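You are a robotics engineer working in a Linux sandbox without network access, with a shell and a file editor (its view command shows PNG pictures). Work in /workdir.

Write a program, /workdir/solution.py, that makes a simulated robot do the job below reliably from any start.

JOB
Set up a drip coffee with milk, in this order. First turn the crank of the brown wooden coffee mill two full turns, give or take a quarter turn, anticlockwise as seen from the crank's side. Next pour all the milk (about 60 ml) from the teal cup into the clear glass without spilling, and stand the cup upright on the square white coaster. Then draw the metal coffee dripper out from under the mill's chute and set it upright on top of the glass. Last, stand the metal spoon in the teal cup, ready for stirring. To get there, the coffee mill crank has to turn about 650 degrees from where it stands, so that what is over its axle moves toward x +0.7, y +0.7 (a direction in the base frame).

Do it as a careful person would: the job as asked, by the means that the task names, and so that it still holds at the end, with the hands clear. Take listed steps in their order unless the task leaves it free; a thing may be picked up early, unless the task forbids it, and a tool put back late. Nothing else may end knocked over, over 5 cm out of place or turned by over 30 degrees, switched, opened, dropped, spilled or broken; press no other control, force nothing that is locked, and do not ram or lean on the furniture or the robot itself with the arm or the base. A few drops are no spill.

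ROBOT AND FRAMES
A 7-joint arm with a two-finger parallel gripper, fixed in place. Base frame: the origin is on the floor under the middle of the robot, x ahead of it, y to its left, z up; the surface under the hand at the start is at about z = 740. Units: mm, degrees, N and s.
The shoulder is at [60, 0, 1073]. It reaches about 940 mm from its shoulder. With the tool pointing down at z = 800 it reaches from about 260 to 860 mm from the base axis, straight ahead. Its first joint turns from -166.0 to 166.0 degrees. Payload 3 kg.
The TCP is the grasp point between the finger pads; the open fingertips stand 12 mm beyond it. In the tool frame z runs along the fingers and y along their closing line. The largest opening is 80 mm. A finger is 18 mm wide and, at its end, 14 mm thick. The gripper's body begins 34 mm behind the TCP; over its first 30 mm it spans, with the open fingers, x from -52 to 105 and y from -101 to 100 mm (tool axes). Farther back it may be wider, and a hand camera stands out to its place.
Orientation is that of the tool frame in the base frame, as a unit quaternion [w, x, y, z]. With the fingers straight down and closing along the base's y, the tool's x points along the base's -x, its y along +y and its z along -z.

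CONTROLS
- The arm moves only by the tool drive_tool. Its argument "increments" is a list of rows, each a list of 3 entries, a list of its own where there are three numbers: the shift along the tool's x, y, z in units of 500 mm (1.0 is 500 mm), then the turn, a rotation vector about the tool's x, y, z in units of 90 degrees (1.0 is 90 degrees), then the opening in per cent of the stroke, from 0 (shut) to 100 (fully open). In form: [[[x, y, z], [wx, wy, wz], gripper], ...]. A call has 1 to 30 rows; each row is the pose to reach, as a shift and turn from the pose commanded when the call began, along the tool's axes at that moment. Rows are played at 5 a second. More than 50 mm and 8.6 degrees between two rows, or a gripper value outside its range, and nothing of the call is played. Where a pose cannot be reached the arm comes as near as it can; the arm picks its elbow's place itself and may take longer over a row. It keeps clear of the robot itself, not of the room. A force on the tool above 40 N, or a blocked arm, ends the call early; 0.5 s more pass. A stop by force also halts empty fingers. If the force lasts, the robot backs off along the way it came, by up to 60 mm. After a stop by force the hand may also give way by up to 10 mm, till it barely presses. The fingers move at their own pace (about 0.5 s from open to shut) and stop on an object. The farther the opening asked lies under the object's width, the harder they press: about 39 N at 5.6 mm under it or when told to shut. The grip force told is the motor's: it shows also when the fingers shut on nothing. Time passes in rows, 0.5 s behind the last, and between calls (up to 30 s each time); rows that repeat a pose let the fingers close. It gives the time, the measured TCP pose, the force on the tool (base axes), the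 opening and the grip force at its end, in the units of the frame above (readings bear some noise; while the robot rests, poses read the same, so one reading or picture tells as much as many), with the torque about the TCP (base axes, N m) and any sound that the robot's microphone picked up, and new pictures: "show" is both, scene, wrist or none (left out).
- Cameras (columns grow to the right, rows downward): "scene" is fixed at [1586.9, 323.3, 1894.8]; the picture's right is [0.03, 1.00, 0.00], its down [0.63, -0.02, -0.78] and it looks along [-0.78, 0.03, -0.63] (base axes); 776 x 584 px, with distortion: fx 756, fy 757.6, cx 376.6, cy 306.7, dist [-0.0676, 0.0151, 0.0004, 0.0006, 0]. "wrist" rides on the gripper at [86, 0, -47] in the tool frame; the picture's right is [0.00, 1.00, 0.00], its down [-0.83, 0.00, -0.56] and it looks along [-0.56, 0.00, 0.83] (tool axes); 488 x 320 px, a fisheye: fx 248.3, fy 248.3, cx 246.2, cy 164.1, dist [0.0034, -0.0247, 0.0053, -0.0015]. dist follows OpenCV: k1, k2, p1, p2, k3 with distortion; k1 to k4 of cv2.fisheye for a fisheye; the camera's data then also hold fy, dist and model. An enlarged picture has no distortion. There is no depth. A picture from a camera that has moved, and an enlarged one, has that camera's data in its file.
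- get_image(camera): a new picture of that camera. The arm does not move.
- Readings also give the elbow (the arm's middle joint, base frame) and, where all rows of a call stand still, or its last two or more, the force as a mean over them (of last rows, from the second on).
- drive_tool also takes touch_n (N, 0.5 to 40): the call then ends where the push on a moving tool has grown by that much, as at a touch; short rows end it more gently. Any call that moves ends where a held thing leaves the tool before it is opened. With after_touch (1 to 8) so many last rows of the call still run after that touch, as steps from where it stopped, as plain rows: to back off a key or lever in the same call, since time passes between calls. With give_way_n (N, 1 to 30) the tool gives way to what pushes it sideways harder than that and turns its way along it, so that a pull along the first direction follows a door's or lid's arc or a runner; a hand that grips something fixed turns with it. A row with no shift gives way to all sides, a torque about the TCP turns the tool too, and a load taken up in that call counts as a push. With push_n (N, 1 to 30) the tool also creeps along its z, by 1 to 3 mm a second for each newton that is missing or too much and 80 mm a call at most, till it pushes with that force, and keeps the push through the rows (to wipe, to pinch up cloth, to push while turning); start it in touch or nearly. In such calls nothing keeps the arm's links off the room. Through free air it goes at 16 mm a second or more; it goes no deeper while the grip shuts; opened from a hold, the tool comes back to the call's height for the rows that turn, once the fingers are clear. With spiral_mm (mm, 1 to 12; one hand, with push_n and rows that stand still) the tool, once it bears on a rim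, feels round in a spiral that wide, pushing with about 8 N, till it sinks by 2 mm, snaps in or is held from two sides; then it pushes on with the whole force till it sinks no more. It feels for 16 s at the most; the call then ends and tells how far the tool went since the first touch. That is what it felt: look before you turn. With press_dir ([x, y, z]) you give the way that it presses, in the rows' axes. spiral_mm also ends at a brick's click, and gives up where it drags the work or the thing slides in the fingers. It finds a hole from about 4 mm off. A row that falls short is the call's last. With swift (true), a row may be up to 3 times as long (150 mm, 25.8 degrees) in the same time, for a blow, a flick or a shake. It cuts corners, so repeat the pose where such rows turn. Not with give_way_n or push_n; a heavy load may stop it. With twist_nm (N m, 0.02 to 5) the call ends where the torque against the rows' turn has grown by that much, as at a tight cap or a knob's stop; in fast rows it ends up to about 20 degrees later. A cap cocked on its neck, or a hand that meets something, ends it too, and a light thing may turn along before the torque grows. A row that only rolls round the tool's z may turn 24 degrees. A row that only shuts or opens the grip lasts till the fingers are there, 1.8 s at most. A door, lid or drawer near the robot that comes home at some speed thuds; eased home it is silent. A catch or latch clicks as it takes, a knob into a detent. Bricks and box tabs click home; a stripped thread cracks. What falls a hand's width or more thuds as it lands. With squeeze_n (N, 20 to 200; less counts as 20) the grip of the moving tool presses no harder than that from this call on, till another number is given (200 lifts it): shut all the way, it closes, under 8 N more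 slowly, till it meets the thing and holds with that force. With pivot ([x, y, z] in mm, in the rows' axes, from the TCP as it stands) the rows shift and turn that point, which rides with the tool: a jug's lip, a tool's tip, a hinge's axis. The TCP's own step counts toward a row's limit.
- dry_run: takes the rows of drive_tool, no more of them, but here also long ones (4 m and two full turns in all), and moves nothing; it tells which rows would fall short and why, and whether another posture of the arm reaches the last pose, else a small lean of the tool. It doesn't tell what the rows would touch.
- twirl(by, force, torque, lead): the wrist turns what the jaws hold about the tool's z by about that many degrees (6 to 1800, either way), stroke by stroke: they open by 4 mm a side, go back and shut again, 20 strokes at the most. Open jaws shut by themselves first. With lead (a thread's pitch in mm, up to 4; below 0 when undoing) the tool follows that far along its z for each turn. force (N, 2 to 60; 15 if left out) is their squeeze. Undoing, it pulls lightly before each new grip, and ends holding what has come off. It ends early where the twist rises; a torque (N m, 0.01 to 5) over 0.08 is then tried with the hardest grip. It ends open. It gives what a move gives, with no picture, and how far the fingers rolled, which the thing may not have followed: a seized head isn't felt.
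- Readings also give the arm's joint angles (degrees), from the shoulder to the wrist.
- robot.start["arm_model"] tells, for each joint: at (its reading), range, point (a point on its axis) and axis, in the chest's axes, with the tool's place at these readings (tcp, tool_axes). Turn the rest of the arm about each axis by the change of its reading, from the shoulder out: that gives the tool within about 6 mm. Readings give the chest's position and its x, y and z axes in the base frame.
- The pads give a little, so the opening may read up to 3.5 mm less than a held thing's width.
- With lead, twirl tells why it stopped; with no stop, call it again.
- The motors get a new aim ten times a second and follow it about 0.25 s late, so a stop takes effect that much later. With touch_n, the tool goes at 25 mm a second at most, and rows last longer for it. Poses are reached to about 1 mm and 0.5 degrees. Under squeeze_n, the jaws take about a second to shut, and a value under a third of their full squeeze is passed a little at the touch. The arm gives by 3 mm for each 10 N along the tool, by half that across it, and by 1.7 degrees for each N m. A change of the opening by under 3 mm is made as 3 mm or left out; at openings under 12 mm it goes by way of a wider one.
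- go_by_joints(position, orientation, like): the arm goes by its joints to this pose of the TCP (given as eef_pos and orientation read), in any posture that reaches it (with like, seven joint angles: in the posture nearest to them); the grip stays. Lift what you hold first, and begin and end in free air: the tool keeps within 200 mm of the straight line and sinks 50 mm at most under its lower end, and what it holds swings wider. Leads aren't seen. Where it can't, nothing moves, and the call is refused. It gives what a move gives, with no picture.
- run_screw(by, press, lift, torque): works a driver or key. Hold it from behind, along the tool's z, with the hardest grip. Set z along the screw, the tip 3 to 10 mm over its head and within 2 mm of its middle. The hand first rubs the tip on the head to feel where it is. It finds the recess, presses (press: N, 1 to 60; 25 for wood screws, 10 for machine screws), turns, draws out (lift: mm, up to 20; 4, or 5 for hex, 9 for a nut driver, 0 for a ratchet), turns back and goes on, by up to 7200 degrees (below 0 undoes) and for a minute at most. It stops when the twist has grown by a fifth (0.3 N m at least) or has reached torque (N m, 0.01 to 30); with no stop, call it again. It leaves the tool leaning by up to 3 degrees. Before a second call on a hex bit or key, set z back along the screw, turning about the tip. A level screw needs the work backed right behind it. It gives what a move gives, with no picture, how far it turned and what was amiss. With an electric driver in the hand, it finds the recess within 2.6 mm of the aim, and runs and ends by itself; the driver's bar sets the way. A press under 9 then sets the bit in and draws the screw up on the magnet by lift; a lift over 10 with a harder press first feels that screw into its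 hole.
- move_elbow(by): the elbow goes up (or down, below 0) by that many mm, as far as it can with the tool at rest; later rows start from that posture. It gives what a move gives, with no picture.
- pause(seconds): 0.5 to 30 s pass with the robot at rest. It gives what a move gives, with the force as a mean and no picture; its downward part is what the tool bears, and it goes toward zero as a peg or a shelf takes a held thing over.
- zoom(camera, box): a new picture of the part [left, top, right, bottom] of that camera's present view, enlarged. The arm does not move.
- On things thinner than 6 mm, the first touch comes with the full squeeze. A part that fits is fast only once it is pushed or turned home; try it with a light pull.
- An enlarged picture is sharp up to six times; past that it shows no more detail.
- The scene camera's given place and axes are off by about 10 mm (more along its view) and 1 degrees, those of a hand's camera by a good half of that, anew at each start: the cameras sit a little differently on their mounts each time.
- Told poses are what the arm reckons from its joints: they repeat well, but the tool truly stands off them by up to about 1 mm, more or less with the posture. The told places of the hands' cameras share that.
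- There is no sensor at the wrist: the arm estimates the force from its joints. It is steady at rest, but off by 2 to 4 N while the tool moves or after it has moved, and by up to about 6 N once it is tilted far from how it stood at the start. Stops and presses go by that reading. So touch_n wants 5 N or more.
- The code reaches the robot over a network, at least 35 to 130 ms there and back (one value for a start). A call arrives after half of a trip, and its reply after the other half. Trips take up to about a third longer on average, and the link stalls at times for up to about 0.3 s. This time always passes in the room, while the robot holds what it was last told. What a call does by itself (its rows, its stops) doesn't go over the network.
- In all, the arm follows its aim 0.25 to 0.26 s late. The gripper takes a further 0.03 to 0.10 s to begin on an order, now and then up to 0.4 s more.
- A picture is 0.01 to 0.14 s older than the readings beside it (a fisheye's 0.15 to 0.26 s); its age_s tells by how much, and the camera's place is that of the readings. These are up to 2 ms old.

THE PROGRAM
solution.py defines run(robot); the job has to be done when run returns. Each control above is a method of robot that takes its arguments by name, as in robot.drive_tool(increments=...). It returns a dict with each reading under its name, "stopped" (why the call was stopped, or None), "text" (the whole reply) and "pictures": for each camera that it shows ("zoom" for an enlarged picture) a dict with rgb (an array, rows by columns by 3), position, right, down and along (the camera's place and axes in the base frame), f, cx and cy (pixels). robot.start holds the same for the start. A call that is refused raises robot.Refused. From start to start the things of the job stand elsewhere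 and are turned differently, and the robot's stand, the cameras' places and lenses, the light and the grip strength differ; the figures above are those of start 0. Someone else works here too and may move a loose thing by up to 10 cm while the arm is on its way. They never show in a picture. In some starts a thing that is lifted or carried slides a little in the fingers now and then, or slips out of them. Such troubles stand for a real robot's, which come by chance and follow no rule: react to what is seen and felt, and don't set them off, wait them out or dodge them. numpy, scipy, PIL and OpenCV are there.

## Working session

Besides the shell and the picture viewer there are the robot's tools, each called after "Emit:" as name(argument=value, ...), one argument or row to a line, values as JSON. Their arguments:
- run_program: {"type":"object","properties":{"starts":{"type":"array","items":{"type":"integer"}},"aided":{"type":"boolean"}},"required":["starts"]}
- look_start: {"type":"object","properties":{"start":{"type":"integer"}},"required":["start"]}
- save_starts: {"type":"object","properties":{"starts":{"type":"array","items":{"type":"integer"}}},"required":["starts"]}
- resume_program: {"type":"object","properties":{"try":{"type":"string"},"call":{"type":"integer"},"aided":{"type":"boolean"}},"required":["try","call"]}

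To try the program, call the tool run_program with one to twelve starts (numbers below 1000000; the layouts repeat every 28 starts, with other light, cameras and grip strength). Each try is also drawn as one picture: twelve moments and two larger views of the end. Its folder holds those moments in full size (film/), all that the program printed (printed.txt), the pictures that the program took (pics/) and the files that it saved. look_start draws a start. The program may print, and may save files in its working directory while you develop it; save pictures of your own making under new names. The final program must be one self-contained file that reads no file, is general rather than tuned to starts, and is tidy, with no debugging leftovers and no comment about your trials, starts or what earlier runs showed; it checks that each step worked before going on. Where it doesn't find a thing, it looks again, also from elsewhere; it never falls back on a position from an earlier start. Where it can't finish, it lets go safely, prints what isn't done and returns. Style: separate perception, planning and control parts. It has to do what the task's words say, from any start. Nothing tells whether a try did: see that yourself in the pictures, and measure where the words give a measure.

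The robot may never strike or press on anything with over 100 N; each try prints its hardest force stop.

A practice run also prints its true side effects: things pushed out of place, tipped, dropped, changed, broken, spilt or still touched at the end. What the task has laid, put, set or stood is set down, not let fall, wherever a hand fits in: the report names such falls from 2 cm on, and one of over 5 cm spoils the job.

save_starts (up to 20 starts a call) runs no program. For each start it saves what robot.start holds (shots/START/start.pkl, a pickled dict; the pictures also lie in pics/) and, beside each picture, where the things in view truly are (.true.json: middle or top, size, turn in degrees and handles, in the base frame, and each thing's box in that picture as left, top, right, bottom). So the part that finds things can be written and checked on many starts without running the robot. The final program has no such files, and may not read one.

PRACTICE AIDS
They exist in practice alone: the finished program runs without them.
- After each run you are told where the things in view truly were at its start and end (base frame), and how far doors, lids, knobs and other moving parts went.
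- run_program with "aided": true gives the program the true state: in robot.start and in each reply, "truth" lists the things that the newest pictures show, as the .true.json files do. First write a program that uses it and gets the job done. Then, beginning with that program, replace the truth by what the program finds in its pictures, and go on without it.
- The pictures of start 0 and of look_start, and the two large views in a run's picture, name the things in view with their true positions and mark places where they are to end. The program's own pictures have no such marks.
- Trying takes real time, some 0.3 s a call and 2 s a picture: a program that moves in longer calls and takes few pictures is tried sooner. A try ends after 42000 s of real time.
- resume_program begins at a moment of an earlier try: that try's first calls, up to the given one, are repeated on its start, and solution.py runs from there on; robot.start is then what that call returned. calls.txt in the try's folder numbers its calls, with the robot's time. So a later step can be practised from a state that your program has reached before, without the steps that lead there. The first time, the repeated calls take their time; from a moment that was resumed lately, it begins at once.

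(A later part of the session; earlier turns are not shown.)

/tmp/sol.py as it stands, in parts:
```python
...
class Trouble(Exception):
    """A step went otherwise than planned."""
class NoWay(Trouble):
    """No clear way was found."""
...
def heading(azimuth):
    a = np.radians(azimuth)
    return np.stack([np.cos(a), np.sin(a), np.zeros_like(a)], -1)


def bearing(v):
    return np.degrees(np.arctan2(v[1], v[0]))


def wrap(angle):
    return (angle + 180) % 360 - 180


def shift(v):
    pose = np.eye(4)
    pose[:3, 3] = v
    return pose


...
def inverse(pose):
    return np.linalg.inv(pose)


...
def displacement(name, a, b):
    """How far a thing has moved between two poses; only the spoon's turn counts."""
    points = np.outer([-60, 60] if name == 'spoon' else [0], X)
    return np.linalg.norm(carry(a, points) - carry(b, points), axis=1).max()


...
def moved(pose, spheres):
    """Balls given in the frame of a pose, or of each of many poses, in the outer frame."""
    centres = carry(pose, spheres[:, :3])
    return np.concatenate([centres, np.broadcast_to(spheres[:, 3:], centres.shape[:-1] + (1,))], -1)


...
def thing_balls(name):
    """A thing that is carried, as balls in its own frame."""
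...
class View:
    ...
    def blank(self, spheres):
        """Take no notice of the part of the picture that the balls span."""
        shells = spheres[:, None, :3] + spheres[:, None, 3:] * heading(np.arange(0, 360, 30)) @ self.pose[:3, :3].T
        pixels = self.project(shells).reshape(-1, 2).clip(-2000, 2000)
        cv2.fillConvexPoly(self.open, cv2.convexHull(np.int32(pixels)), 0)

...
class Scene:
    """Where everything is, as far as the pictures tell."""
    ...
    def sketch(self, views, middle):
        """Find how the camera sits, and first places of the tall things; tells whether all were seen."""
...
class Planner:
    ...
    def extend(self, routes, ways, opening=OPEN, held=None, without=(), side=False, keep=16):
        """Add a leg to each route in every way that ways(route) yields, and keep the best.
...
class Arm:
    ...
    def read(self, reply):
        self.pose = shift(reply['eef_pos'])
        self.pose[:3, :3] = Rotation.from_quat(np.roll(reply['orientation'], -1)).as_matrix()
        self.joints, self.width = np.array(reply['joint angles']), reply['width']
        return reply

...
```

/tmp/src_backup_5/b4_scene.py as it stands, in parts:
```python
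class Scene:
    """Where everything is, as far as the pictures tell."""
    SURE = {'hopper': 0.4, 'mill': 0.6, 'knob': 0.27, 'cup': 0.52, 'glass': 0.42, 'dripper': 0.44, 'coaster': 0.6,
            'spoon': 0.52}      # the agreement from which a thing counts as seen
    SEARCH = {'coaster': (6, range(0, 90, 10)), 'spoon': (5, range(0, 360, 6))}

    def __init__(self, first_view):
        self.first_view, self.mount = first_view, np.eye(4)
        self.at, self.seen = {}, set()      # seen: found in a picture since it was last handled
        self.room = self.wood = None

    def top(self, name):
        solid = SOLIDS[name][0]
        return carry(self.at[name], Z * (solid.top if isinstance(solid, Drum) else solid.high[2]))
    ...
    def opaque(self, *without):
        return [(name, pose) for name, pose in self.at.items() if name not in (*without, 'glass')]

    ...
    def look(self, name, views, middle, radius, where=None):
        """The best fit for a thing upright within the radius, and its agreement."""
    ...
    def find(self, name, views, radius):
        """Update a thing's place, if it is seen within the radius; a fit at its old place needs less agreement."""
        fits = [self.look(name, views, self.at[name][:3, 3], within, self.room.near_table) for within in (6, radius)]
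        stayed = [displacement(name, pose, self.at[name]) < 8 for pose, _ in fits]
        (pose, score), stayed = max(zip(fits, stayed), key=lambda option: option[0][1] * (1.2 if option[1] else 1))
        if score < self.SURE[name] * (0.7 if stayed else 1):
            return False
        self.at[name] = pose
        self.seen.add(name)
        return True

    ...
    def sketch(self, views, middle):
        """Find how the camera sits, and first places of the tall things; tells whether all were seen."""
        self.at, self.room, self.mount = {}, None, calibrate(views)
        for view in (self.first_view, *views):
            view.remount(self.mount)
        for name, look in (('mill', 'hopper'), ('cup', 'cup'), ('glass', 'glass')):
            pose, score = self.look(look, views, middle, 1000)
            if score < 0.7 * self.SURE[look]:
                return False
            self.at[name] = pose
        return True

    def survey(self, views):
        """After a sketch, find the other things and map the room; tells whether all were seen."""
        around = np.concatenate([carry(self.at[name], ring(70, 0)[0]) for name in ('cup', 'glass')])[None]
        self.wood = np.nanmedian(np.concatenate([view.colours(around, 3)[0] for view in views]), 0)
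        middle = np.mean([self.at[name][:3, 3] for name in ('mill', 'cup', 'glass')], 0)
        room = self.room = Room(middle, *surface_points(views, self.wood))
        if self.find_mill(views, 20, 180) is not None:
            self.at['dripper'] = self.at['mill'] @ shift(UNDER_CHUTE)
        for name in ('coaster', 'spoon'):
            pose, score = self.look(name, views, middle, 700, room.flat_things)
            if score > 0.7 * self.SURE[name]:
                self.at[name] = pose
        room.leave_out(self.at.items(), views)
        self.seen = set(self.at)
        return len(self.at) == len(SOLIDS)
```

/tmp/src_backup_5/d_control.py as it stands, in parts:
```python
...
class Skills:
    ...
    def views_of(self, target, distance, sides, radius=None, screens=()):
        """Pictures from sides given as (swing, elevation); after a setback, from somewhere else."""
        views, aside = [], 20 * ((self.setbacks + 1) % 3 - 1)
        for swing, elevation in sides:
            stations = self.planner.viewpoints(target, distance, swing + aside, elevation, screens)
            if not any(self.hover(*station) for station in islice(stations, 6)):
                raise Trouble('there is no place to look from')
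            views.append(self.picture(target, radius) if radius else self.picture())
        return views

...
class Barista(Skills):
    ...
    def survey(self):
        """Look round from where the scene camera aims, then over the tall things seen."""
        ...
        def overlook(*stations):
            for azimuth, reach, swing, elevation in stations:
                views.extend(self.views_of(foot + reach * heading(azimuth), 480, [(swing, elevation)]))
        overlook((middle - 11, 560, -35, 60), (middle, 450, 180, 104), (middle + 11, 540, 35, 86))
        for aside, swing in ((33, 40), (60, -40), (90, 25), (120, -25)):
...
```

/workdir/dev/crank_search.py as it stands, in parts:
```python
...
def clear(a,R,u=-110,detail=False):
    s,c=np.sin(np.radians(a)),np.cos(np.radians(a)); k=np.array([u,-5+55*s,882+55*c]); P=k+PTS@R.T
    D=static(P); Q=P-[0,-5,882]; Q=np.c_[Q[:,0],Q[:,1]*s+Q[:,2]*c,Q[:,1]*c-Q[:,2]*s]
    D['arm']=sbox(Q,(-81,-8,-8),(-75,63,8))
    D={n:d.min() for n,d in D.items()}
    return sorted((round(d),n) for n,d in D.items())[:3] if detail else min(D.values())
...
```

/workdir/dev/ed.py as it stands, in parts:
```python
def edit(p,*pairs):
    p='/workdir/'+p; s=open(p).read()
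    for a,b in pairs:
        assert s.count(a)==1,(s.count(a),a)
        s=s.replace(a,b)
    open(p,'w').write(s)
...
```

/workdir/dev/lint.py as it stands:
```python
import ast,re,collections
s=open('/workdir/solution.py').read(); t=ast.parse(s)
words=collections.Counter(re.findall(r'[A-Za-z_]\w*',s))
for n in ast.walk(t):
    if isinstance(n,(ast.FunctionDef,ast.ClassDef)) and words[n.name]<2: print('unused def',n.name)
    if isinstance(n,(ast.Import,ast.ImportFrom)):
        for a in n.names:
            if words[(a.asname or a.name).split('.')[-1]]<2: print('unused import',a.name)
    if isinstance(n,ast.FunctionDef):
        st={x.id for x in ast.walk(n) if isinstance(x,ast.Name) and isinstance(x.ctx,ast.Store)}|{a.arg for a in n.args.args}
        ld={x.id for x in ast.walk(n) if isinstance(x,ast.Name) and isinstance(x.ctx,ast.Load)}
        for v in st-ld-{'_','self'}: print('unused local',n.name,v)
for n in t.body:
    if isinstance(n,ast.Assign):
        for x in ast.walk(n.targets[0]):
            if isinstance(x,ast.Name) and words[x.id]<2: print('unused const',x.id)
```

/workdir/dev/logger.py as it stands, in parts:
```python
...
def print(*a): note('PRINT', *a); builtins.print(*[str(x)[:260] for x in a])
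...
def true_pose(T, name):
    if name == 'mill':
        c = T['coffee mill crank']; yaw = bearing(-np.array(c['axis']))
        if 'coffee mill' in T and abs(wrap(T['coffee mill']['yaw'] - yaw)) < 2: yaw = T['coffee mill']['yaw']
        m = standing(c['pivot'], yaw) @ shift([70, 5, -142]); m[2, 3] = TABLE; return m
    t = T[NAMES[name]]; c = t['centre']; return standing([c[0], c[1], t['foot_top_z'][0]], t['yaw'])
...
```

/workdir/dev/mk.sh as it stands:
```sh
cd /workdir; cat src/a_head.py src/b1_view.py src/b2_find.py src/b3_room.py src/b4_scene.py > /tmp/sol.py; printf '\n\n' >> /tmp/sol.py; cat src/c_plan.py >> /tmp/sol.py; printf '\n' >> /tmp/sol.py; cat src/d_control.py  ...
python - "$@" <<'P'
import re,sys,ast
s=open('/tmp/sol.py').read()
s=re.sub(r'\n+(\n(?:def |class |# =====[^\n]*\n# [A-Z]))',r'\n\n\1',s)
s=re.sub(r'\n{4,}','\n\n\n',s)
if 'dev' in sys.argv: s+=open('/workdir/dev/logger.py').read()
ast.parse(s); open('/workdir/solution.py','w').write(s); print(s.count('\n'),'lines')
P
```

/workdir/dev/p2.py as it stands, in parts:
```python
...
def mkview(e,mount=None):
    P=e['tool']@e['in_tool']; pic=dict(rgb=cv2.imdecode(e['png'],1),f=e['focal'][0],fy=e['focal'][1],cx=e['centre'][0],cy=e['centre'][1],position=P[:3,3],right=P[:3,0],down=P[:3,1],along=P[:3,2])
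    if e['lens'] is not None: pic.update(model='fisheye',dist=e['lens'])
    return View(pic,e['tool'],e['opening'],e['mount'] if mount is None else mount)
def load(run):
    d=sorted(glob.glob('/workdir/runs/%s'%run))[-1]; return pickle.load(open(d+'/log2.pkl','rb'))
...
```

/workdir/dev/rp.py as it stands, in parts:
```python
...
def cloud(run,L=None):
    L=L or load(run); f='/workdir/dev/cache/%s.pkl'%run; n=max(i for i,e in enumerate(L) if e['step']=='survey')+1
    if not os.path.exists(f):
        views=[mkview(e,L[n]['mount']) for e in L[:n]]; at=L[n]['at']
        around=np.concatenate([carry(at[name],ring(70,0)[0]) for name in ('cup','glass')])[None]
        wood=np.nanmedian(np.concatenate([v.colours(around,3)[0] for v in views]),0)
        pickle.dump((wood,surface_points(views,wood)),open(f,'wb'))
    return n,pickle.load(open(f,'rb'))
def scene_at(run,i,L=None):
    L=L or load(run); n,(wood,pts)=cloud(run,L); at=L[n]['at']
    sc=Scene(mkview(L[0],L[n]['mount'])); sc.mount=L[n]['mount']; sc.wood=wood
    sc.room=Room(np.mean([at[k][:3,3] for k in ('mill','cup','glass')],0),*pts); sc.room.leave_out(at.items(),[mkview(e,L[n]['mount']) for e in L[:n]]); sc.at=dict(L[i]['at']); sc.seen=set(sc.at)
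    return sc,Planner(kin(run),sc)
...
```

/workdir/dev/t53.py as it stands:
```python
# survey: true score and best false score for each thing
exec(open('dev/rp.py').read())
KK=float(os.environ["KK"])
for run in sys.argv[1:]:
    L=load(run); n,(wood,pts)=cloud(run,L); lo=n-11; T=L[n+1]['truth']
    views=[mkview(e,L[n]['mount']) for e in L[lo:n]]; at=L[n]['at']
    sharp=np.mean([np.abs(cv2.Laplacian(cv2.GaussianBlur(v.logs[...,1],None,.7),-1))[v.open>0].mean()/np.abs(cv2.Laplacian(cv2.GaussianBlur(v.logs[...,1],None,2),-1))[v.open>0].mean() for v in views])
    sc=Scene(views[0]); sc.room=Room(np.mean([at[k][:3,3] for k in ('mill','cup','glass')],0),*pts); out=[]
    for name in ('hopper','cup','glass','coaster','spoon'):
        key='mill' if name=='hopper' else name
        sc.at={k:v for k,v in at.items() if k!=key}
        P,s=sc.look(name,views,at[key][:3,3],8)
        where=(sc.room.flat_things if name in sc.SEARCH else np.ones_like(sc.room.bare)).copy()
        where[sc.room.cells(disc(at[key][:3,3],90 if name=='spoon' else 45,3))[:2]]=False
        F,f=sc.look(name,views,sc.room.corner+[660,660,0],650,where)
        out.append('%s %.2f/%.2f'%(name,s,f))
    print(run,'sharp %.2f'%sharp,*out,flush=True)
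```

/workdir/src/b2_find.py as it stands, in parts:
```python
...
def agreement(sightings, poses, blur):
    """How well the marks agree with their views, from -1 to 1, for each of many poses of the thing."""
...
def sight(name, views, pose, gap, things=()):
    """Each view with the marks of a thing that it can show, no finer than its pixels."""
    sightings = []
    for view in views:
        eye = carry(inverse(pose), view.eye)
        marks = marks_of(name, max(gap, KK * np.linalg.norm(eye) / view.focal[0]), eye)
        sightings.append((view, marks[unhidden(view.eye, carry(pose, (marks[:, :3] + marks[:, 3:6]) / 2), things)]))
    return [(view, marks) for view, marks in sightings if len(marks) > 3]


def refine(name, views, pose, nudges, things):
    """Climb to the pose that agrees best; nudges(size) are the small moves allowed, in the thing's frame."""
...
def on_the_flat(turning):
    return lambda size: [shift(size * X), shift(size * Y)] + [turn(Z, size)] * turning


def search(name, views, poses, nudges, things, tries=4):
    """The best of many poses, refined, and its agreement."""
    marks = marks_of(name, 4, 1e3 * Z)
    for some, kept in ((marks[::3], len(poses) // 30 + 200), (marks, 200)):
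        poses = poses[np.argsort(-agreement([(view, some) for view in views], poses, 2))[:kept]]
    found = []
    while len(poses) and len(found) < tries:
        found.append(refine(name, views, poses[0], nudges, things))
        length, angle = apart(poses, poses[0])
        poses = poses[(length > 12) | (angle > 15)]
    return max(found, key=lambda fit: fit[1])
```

```bash
cd /workdir; cat > /tmp/e.py <<'E'
exec(open('/workdir/dev/ed.py').read())
edit('src/b2_find.py',("KK * np.linalg","2 * np.linalg"),
("""    return max(found, key=lambda fit: fit[1])
""","""    return max(found, key=lambda fit: fit[1])


def reconcile(name, views, pose, things):
    \"\"\"Views differ by a few mm among themselves: the mean of what each gives near the pose, and its agreement.\"\"\"
    fits = [refine(name, [view], pose, on_the_flat(False), things) for view in views]
    scores = np.array([max(score, 0) * (displacement(name, fit, pose) < 6) for fit, score in fits])
    offsets = [(fit - pose)[:3, 3] for fit, _ in fits]
    return shift(scores @ offsets / max(scores.sum(), 0.1)) @ pose, scores.mean()
"""))
edit('src/b4_scene.py',
("""# the agreement from which a thing counts as seen
""","""# the agreement from which a thing counts as seen
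    SURE_FROM_AFAR = {'hopper': 0.52, 'cup': 0.5, 'glass': 0.54, 'coaster': 0.68, 'spoon': 0.62}
"""),
("""for within in (6, radius)]
""","""for within in (6, radius)]
        if len(views) > 1:
            fits += [reconcile(name, views, pose, self.opaque(name)) for pose, _ in fits]
"""),
("if score < 0.7 * self.SURE[look]:","if score < self.SURE_FROM_AFAR[look]:"),
("if score > 0.7 * self.SURE[name]:","if score > self.SURE_FROM_AFAR[name]:"))
E
python /tmp/e.py
cat > dev/t54.py <<'E'
# replay every logged find with the present code
exec(open('dev/rp.py').read())
import re
for run in sys.argv[1:]:
    L=load(run); sc,_=scene_at(run,len(L)-1,L); res={}
    for l in open(f'runs/{run}/dev.txt'):
        m=re.search(r'find (\w+) (\d) (True|False) score ([-\d.]+).* pic (\d+) call',l)
        if not m: continue
        name,k,ok0,s0,i=m[1],int(m[2]),m[3],float(m[4]),int(m[5]); e=L[i]
        views=[mkview(x) for x in L[i-k+1:i+1]]; sc.at=dict(e['at'])
        if e['held']: views[0].blank(moved(e['tool']@inverse(e['grip']),thing_balls(e['held']))+[0,0,0,3])
        radius={1:110,2:120,3:220}[k]; before=sc.at[name]
        fits=[sc.look(name,views,before[:3,3],w,sc.room.near_table) for w in (6,radius)]
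        if k>1: fits+=[reconcile(name,views,p,sc.opaque(name)) for p,_ in fits]
        st=[displacement(name,p,before)<8 for p,_ in fits]; (P,s),stayed=max(zip(fits,st),key=lambda o:o[0][1]*(1.2 if o[1] else 1))
        ok=s>=sc.SURE[name]*(.7 if stayed else 1); G=true_pose(e['truth'],name); er=np.linalg.norm((P-G)[:3,3])
        old=re.search(r'err \[([^\]]*)\]',l); old=np.linalg.norm(np.array(old[1].split(),float)) if old else np.nan
        res.setdefault((name,k>1),[]).append((s,er,old))
        if not ok or er>4.5 or ok0=='False': print('  ',run,i,name,k,'was',ok0,s0,'now',ok,'%.2f err %.1f'%(s,er))
    print(run,*['%s%s %.2f e%.1f/%.1f'%(n,'*' if m else '',np.min(v,0)[0],*np.median(v,0)[1:]) for (n,m),v in sorted(res.items())],flush=True)
E
sed -i 's/^KK=.*//' dev/t53.py
(timeout 570 python dev/t54.py 024_start16 024_start60 024_start52 024_start12 > /tmp/a.txt 2>&1 &
timeout 570 python dev/t54.py 023_start19 023_start24 023_start50 023_start4 > /tmp/b.txt 2>&1; wait); cat /tmp/a.txt /tmp/b.txt
```

```text
024_start16 coaster 0.82 e1.9/1.9 coaster* 0.89 e1.8/1.8 cup 0.69 e1.8/1.8 cup* 0.72 e1.8/1.8 dripper 0.53 e1.7/1.7 dripper* 0.65 e3.0/2.9 glass 0.64 e2.1/2.1 glass* 0.58 e3.1/3.0 spoon 0.69 e2.3/2.3 spoon* 0.62 e3.3/3.3
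024_start60 coaster 0.87 e0.8/0.8 coaster* 0.88 e1.6/1.6 cup 0.68 e1.9/1.7 cup* 0.68 e2.2/2.2 dripper 0.63 e2.5/2.3 dripper* 0.69 e2.5/2.5 glass 0.60 e1.6/1.7 glass* 0.57 e2.2/2.2 spoon 0.73 e2.5/2.5 spoon* 0.64 e2.4/2.2
   024_start52 44 glass 2 was False 0.27 now True 0.55 err 0.3
   024_start52 47 glass 3 was False 0.22 now True 0.58 err 0.3
   024_start52 50 glass 3 was False 0.2 now True 0.39 err 0.6
   024_start52 63 glass 2 was False 0.29 now True 0.55 err 0.5
   024_start52 66 glass 3 was False 0.22 now True 0.58 err 0.6
   024_start52 69 glass 3 was False 0.18 now True 0.38 err 0.6
024_start52 coaster 0.81 e1.3/1.3 coaster* 0.90 e1.9/1.9 cup 0.82 e1.2/1.3 cup* 0.76 e2.3/2.1 dripper 0.58 e1.7/1.7 dripper* 0.65 e1.7/1.6 glass 0.58 e1.5/1.6 glass* 0.38 e0.5/0.5 spoon 0.56 e1.3/1.3 spoon* 0.68 e2.0/1.9
   024_start12 68 spoon 1 was False 0.36 now False 0.36 err 67.9
024_start12 coaster 0.84 e1.5/1.3 coaster* 0.87 e2.1/2.1 cup 0.68 e0.4/0.6 cup* 0.70 e2.2/2.1 dripper 0.58 e2.9/2.9 dripper* 0.61 e2.3/2.2 glass 0.61 e0.9/1.0 glass* 0.56 e1.8/1.9 spoon 0.36 e1.8/1.8 spoon* 0.61 e1.8/1.5
023_start19 coaster 0.85 e1.1/1.1 coaster* 0.88 e1.3/1.3 cup 0.78 e0.6/0.6 cup* 0.76 e1.3/1.3 dripper 0.56 e1.1/1.1 dripper* 0.66 e0.6/0.5 glass 0.61 e1.3/1.3 glass* 0.68 e0.5/0.5 spoon 0.58 e1.1/1.1 spoon* 0.60 e1.3/1.2
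023_start24 coaster 0.80 e1.6/1.6 coaster* 0.88 e1.2/1.2 cup 0.81 e1.7/1.6 cup* 0.76 e1.9/1.9 dripper 0.61 e2.0/1.9 dripper* 0.65 e1.1/0.9 glass 0.64 e1.7/1.8 glass* 0.55 e0.8/0.7 spoon 0.51 e2.0/2.0 spoon* 0.63 e1.5/1.6
   023_start50 54 dripper 1 was True 0.51 now True 0.51 err 4.9
   023_start50 55 dripper 1 was True 0.43 now True 0.43 err 6.6
   023_start50 58 dripper 2 was True 0.56 now True 0.64 err 5.1
   023_start50 61 dripper 1 was True 0.49 now True 0.49 err 5.7
   023_start50 62 dripper 1 was True 0.45 now True 0.45 err 6.8
   023_start50 68 dripper 1 was True 0.49 now True 0.49 err 6.0
   023_start50 69 dripper 1 was True 0.45 now True 0.45 err 6.9
   023_start50 72 dripper 2 was True 0.56 now True 0.64 err 4.6
   023_start50 75 dripper 1 was True 0.48 now True 0.48 err 5.4
   023_start50 76 dripper 1 was True 0.42 now True 0.42 err 7.2
   023_start50 114 spoon 2 was True 0.57 now True 0.59 err 15.3
   023_start50 115 spoon 1 was True 0.51 now True 0.51 err 15.4
   023_start50 116 spoon 1 was True 0.55 now True 0.50 err 15.6
   023_start50 120 spoon 2 was True 0.56 now True 0.57 err 15.3
   023_start50 121 spoon 1 was True 0.51 now True 0.51 err 15.7
   023_start50 122 spoon 1 was True 0.54 now True 0.49 err 15.6
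   023_start50 126 spoon 2 was True 0.55 now True 0.56 err 15.3
   023_start50 127 spoon 1 was True 0.51 now True 0.51 err 15.6
   023_start50 128 spoon 1 was True 0.55 now True 0.48 err 15.5
   023_start50 132 spoon 2 was True 0.53 now True 0.56 err 15.2
   023_start50 133 spoon 1 was True 0.53 now True 0.53 err 15.5
   023_start50 134 spoon 1 was True 0.53 now True 0.49 err 15.6
   023_start50 138 spoon 2 was True 0.56 now True 0.57 err 15.3
   023_start50 139 spoon 1 was True 0.52 now True 0.51 err 15.7
023_start50 coaster 0.84 e1.1/1.1 coaster* 0.90 e3.2/3.0 cup 0.68 e2.0/1.9 cup* 0.70 e2.7/2.9 dripper 0.42 e5.8/5.8 dripper* 0.64 e4.1/3.8 glass 0.49 e1.2/1.2 glass* 0.59 e3.0/2.9 spoon 0.48 e15.4/15.4 spoon* 0.56 e9.2/9.2
   023_start4 54 dripper 1 was True 0.38 now True 0.38 err 5.3
   023_start4 55 dripper 1 was True 0.32 now True 0.32 err 5.1
023_start4 coaster 0.85 e0.6/0.6 coaster* 0.87 e0.7/0.7 cup 0.65 e1.0/0.4 cup* 0.68 e1.3/1.1 dripper 0.32 e2.0/2.0 dripper* 0.52 e1.1/1.1 glass 0.57 e2.1/2.3 glass* 0.56 e0.7/0.8 spoon 0.64 e3.7/3.7 spoon* 0.62 e1.3/1.2
```

```bash
cd /workdir; cat > /tmp/e.py <<'E'
exec(open('/workdir/dev/ed.py').read())
edit('src/d_control.py',("raise Trouble('there is no place to look from')","raise NoWay('there is no place to look from')"),
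("""                views.extend(self.views_of(foot + reach * heading(azimuth), 480, [(swing, elevation)]))
""","""                with suppress(NoWay):
                    views.extend(self.views_of(foot + reach * heading(azimuth), 480, [(swing, elevation)]))
"""))
E
python /tmp/e.py
cat > dev/t55.py <<'E'
# replay sketch and survey with the present code (cached clouds)
exec(open('dev/rp.py').read())
_search=search; S=[]
def search(*a,**k):
    r=_search(*a,**k); S.append('%s %.2f'%(a[0][:3],r[1])); return r
for run in sys.argv[1:]:
    L=load(run); n,(wood,pts)=cloud(run,L); lo=n-11; T=L[n+1]['truth']; S.clear()
    surface_points=lambda *a: pts
    views=[mkview(e,np.eye(4)) for e in L[lo:n]]; sc=Scene(views[0]); foot=np.array([60,0,790.])
    a=sc.sketch(views[:5],foot); S.append('|'); b=sc.sketch(views,foot); c=sc.survey(views)
    er=[]
    for k in sc.at:
        if k!='crank':
            G=true_pose({**L[-1]['truth'],**T},k); er.append('%s %.1f'%(k[:3],np.linalg.norm((sc.at[k]-G)[:3,3]))+('/%.0f'%wrap(bearing(sc.at[k][:3,0])-bearing(G[:3,0])) if k in('mill','spoon') else ''))
    print(run,a,b,c,*S,'  ERR',*er,flush=True)
E
(timeout 575 python dev/t55.py 024_start16 024_start60 024_start78 024_start52 024_start47 024_start12 024_start15 024_start18 > /tmp/a.txt 2>&1 &
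timeout 575 python dev/t55.py 023_start1 023_start19 023_start24 023_start26 023_start27 023_start4 023_start48 023_start50 > /tmp/b.txt 2>&1; wait); cat /tmp/a.txt /tmp/b.txt
```

```text
024_start16 True True True hop 0.74 cup 0.66 gla 0.75 | hop 0.70 cup 0.67 gla 0.75 hop 0.70 coa 0.98 spo 0.74   ERR mil 2.9/-0 cup 3.6 gla 2.5 dri 2.4 coa 2.3 spo 2.7/0
024_start60 True True True hop 0.86 cup 0.72 gla 0.77 | hop 0.79 cup 0.67 gla 0.79 hop 0.79 coa 0.91 spo 0.76   ERR mil 1.0/-1 cup 1.8 gla 2.5 dri 1.0 coa 1.0 spo 3.3/0
024_start78 True True True hop 0.76 cup 0.74 gla 0.81 | hop 0.72 cup 0.70 gla 0.82 hop 0.72 coa 0.95 spo 0.77   ERR mil 2.4/-1 cup 1.0 gla 0.2 dri 1.8 coa 1.4 spo 0.9/0
024_start52 True True True hop 0.77 cup 0.74 gla 0.84 | hop 0.73 cup 0.72 gla 0.85 hop 0.73 coa 0.98 spo 0.75   ERR mil 0.7/-0 cup 1.1 gla 0.6 dri 1.6 coa 0.4 spo 0.7/1
024_start47 True True True hop 0.86 cup 0.70 gla 0.84 | hop 0.81 cup 0.71 gla 0.86 hop 0.81 coa 0.97 spo 0.73   ERR mil 1.8/-1 cup 1.2 gla 1.8 dri 1.6 coa 2.4 spo 2.3/0
024_start12 True True True hop 0.80 cup 0.65 gla 0.73 | hop 0.74 cup 0.63 gla 0.77 hop 0.74 coa 0.95 spo 0.73   ERR mil 1.6/-1 cup 1.2 gla 0.7 dri 2.2 coa 1.5 spo 0.5/0
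024_start15 True True True hop 0.70 cup 0.61 gla 0.82 | hop 0.70 cup 0.67 gla 0.82 hop 0.70 coa 0.97 spo 0.76   ERR mil 1.3/-1 cup 0.2 gla 0.8 dri 0.7 coa 2.8 spo 0.7/-0
023_start1 True True True hop 0.90 cup 0.70 gla 0.71 | hop 0.81 cup 0.65 gla 0.77 hop 0.81 coa 0.97 spo 0.75   ERR mil 1.5/-1 cup 1.1 gla 0.0 dri 1.4 coa 0.9 spo 0.6/0
023_start19 True True True hop 0.71 cup 0.74 gla 0.82 | hop 0.71 cup 0.70 gla 0.82 hop 0.71 coa 0.97 spo 0.74   ERR mil 1.7/0 cup 1.0 gla 0.9 dri 2.4 coa 1.0 spo 0.4/0
023_start24 True True True hop 0.72 cup 0.69 gla 0.80 | hop 0.69 cup 0.68 gla 0.82 hop 0.69 coa 0.97 spo 0.73   ERR mil 1.5/-1 cup 1.9 gla 0.2 dri 2.2 coa 0.4 spo 0.1/0
023_start26 True True True hop 0.75 cup 0.74 gla 0.82 | hop 0.71 cup 0.73 gla 0.85 hop 0.71 coa 0.98 spo 0.78   ERR mil 2.3/-1 cup 1.3 gla 1.4 dri 1.8 coa 1.0 spo 1.8/1
023_start27 True True True hop 0.87 cup 0.71 gla 0.73 | hop 0.79 cup 0.70 gla 0.81 hop 0.79 coa 0.98 spo 0.76   ERR mil 1.1/-1 cup 0.6 gla 1.7 dri 1.0 coa 2.7 spo 1.5/0
023_start4 True True True hop 0.82 cup 0.75 gla 0.82 | hop 0.75 cup 0.70 gla 0.82 hop 0.75 coa 0.88 spo 0.79   ERR mil 1.3/-1 cup 0.9 gla 1.2 dri 0.9 coa 2.3 spo 0.7/0
```

```bash
cd /workdir; cat dev/t43.py | head -30; cat dev/t44.py | head -30; (timeout 560 python dev/t43.py 024_start16 024_start60 024_start52 024_start12 024_start47 024_start18 > /tmp/a.txt 2>&1 &
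timeout 560 python dev/t43.py 024_start78 024_start15 023_start19 023_start24 023_start50 023_start4 > /tmp/b.txt 2>&1; wait); cat /tmp/a.txt /tmp/b.txt | cut -c1-200
```

```text
exec(open('/workdir/dev/rp.py').read())
_bc=Scene.best_crank
def bc(self,views,mill,angles,gap):
    r=_bc(self,views,mill,angles,gap)
    if isinstance(angles,range) and gap==1.5: print('%.2f+%.2f'%(self.rate('mill',views,mill,1.5,mill),r[0]),end=' ')
    return r
Scene.best_crank=bc
for run in sys.argv[1:]:
    L=load(run); n=cloud(run,L)[0]; sc,pl=scene_at(run,n,L); print(run,end=' ')
    sc.at={k:sc.at[k] for k in('mill','cup','glass')}; sc.at['mill']=standing(sc.at['mill'][:3,3],0)
    t=time.time(); print(sc.find_mill([mkview(e,L[n]['mount']) for e in L[:n]],20,180),'%.0fs'%(time.time()-t),end=' | ')
    idx=[i for i,e in enumerate(L) if e['step']=='grind']
    for g in (idx[:4],idx[-4:]):
        sc.at=dict(L[g[0]]['at']); print(sc.find_mill([mkview(L[i]) for i in g],110,45),'true %.0f'%wrap(L[g[-1]]['truth']['coffee mill crank']['now']),end=' | ')
    print(flush=True)
exec(open('/workdir/dev/rp.py').read())
_ag=agreement
def agreement(s,p,b):
    global AG; AG=_ag(s,p,b); return AG
_s=search
def search(*a):
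    global SR; SR=_s(*a); return SR
ims=[]
for run in [r for r in sorted(os.listdir('runs')) if r>='023']:
    L=load(run)
    for i,e in enumerate(L):
        n=e['held']
        if not n or e['lens'] is None or NAMES[n] not in e['fresh']: continue
        t=e['truth'][NAMES[n]]; h={'cup':50,'dripper':30,'spoon':5}[n]; v=mkview(e)
        off=lambda g:(carry(g@inverse(v.tool),np.array(t['centre'],float))-Z*h).round()
        if not(n=='dripper' and aim(e['grip'])[1]<20) and np.linalg.norm(off(e['grip']))<5: continue
        g=Scene.grip_on(n,v,e['grip'])
        print(run,i,n,'p%.0f'%aim(e['grip'])[1],'short',e['grip'][0,3].round(),'w',e['opening'],'off',off(e['grip']),'->',off(g),'fit',off(inverse(SR[0])@v.tool),'%.2f'%SR[1],AG[:2] if len(AG)==2 else '','tilt',t['tilt'])
        if n=='dripper' and aim(e['grip'])[1]<20: ims.append(v.rgb)
save(ims[:6],3)
024_start16 0.44+0.06 0.53+0.63 0.41+0.07 0.43+0.08 67 19s | 0.40+0.45 68 true 70 | 0.39+0.36 32 true 33 | 
024_start60 0.58+0.59 0.45+0.06 0.48+0.11 0.43+0.04 70 7s | 0.38+0.51 71 true 70 | 0.36+0.43 37 true 36 | 
024_start52 0.43+0.10 0.53+0.63 0.37+0.08 0.42+0.17 70 5s | 0.37+0.42 68 true 70 | 0.36+0.37 31 true 32 | 
024_start12 0.46+0.06 0.56+0.59 0.42+0.10 0.44+0.11 66 8s | 0.35+0.51 68 true 70 | 0.36+0.46 33 true 34 | 
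024_start47 0.44+0.10 0.59+0.63 0.43+0.06 0.47+0.13 67 7s | 0.35+0.53 69 true 70 | 0.33+0.47 34 true 34 | 
024_start18 0.48+0.06 0.58+0.66 0.46+0.07 0.47+0.07 67 8s | 0.38+0.44 70 true 70 | 0.35+0.40 35 true 35 | 
024_start78 0.46+0.05 0.56+0.66 0.41+0.07 0.46+0.12 68 9s | 0.38+0.44 68 true 70 | 0.36+0.40 32 true 31 | 
024_start15 0.42+0.11 0.53+0.66 0.40+0.11 0.41+0.15 70 6s | 0.38+0.46 68 true 70 | 0.36+0.45 34 true 34 | 
023_start19 0.46+0.10 0.56+0.50 0.43+0.08 0.50+0.14 70 8s | 0.33+0.55 69 true 70 | 0.34+0.51 34 true 34 | 
023_start24 0.41+0.09 0.51+0.64 0.35+0.08 0.42+0.11 66 7s | 0.36+0.46 68 true 70 | 0.36+0.39 30 true 31 | 
023_start50 0.49+0.03 0.54+0.54 0.42+0.13 0.47+0.15 70 5s | 0.40+0.49 70 true 70 | 0.41+0.47 35 true 34 | 
023_start4 0.56+0.52 0.46+0.06 0.48+0.15 0.44+0.12 70 5s | 0.36+0.48 71 true 70 | 0.36+0.44 35 true 35 | 
```

```bash
cd /workdir; cp -r src /tmp/src_backup_6; sh dev/mk.sh; python dev/lint.py; awk 'length>120' solution.py | wc -l; grep -n "truth\|open(" solution.py
```

```text
1751 lines
unused def run
0
```

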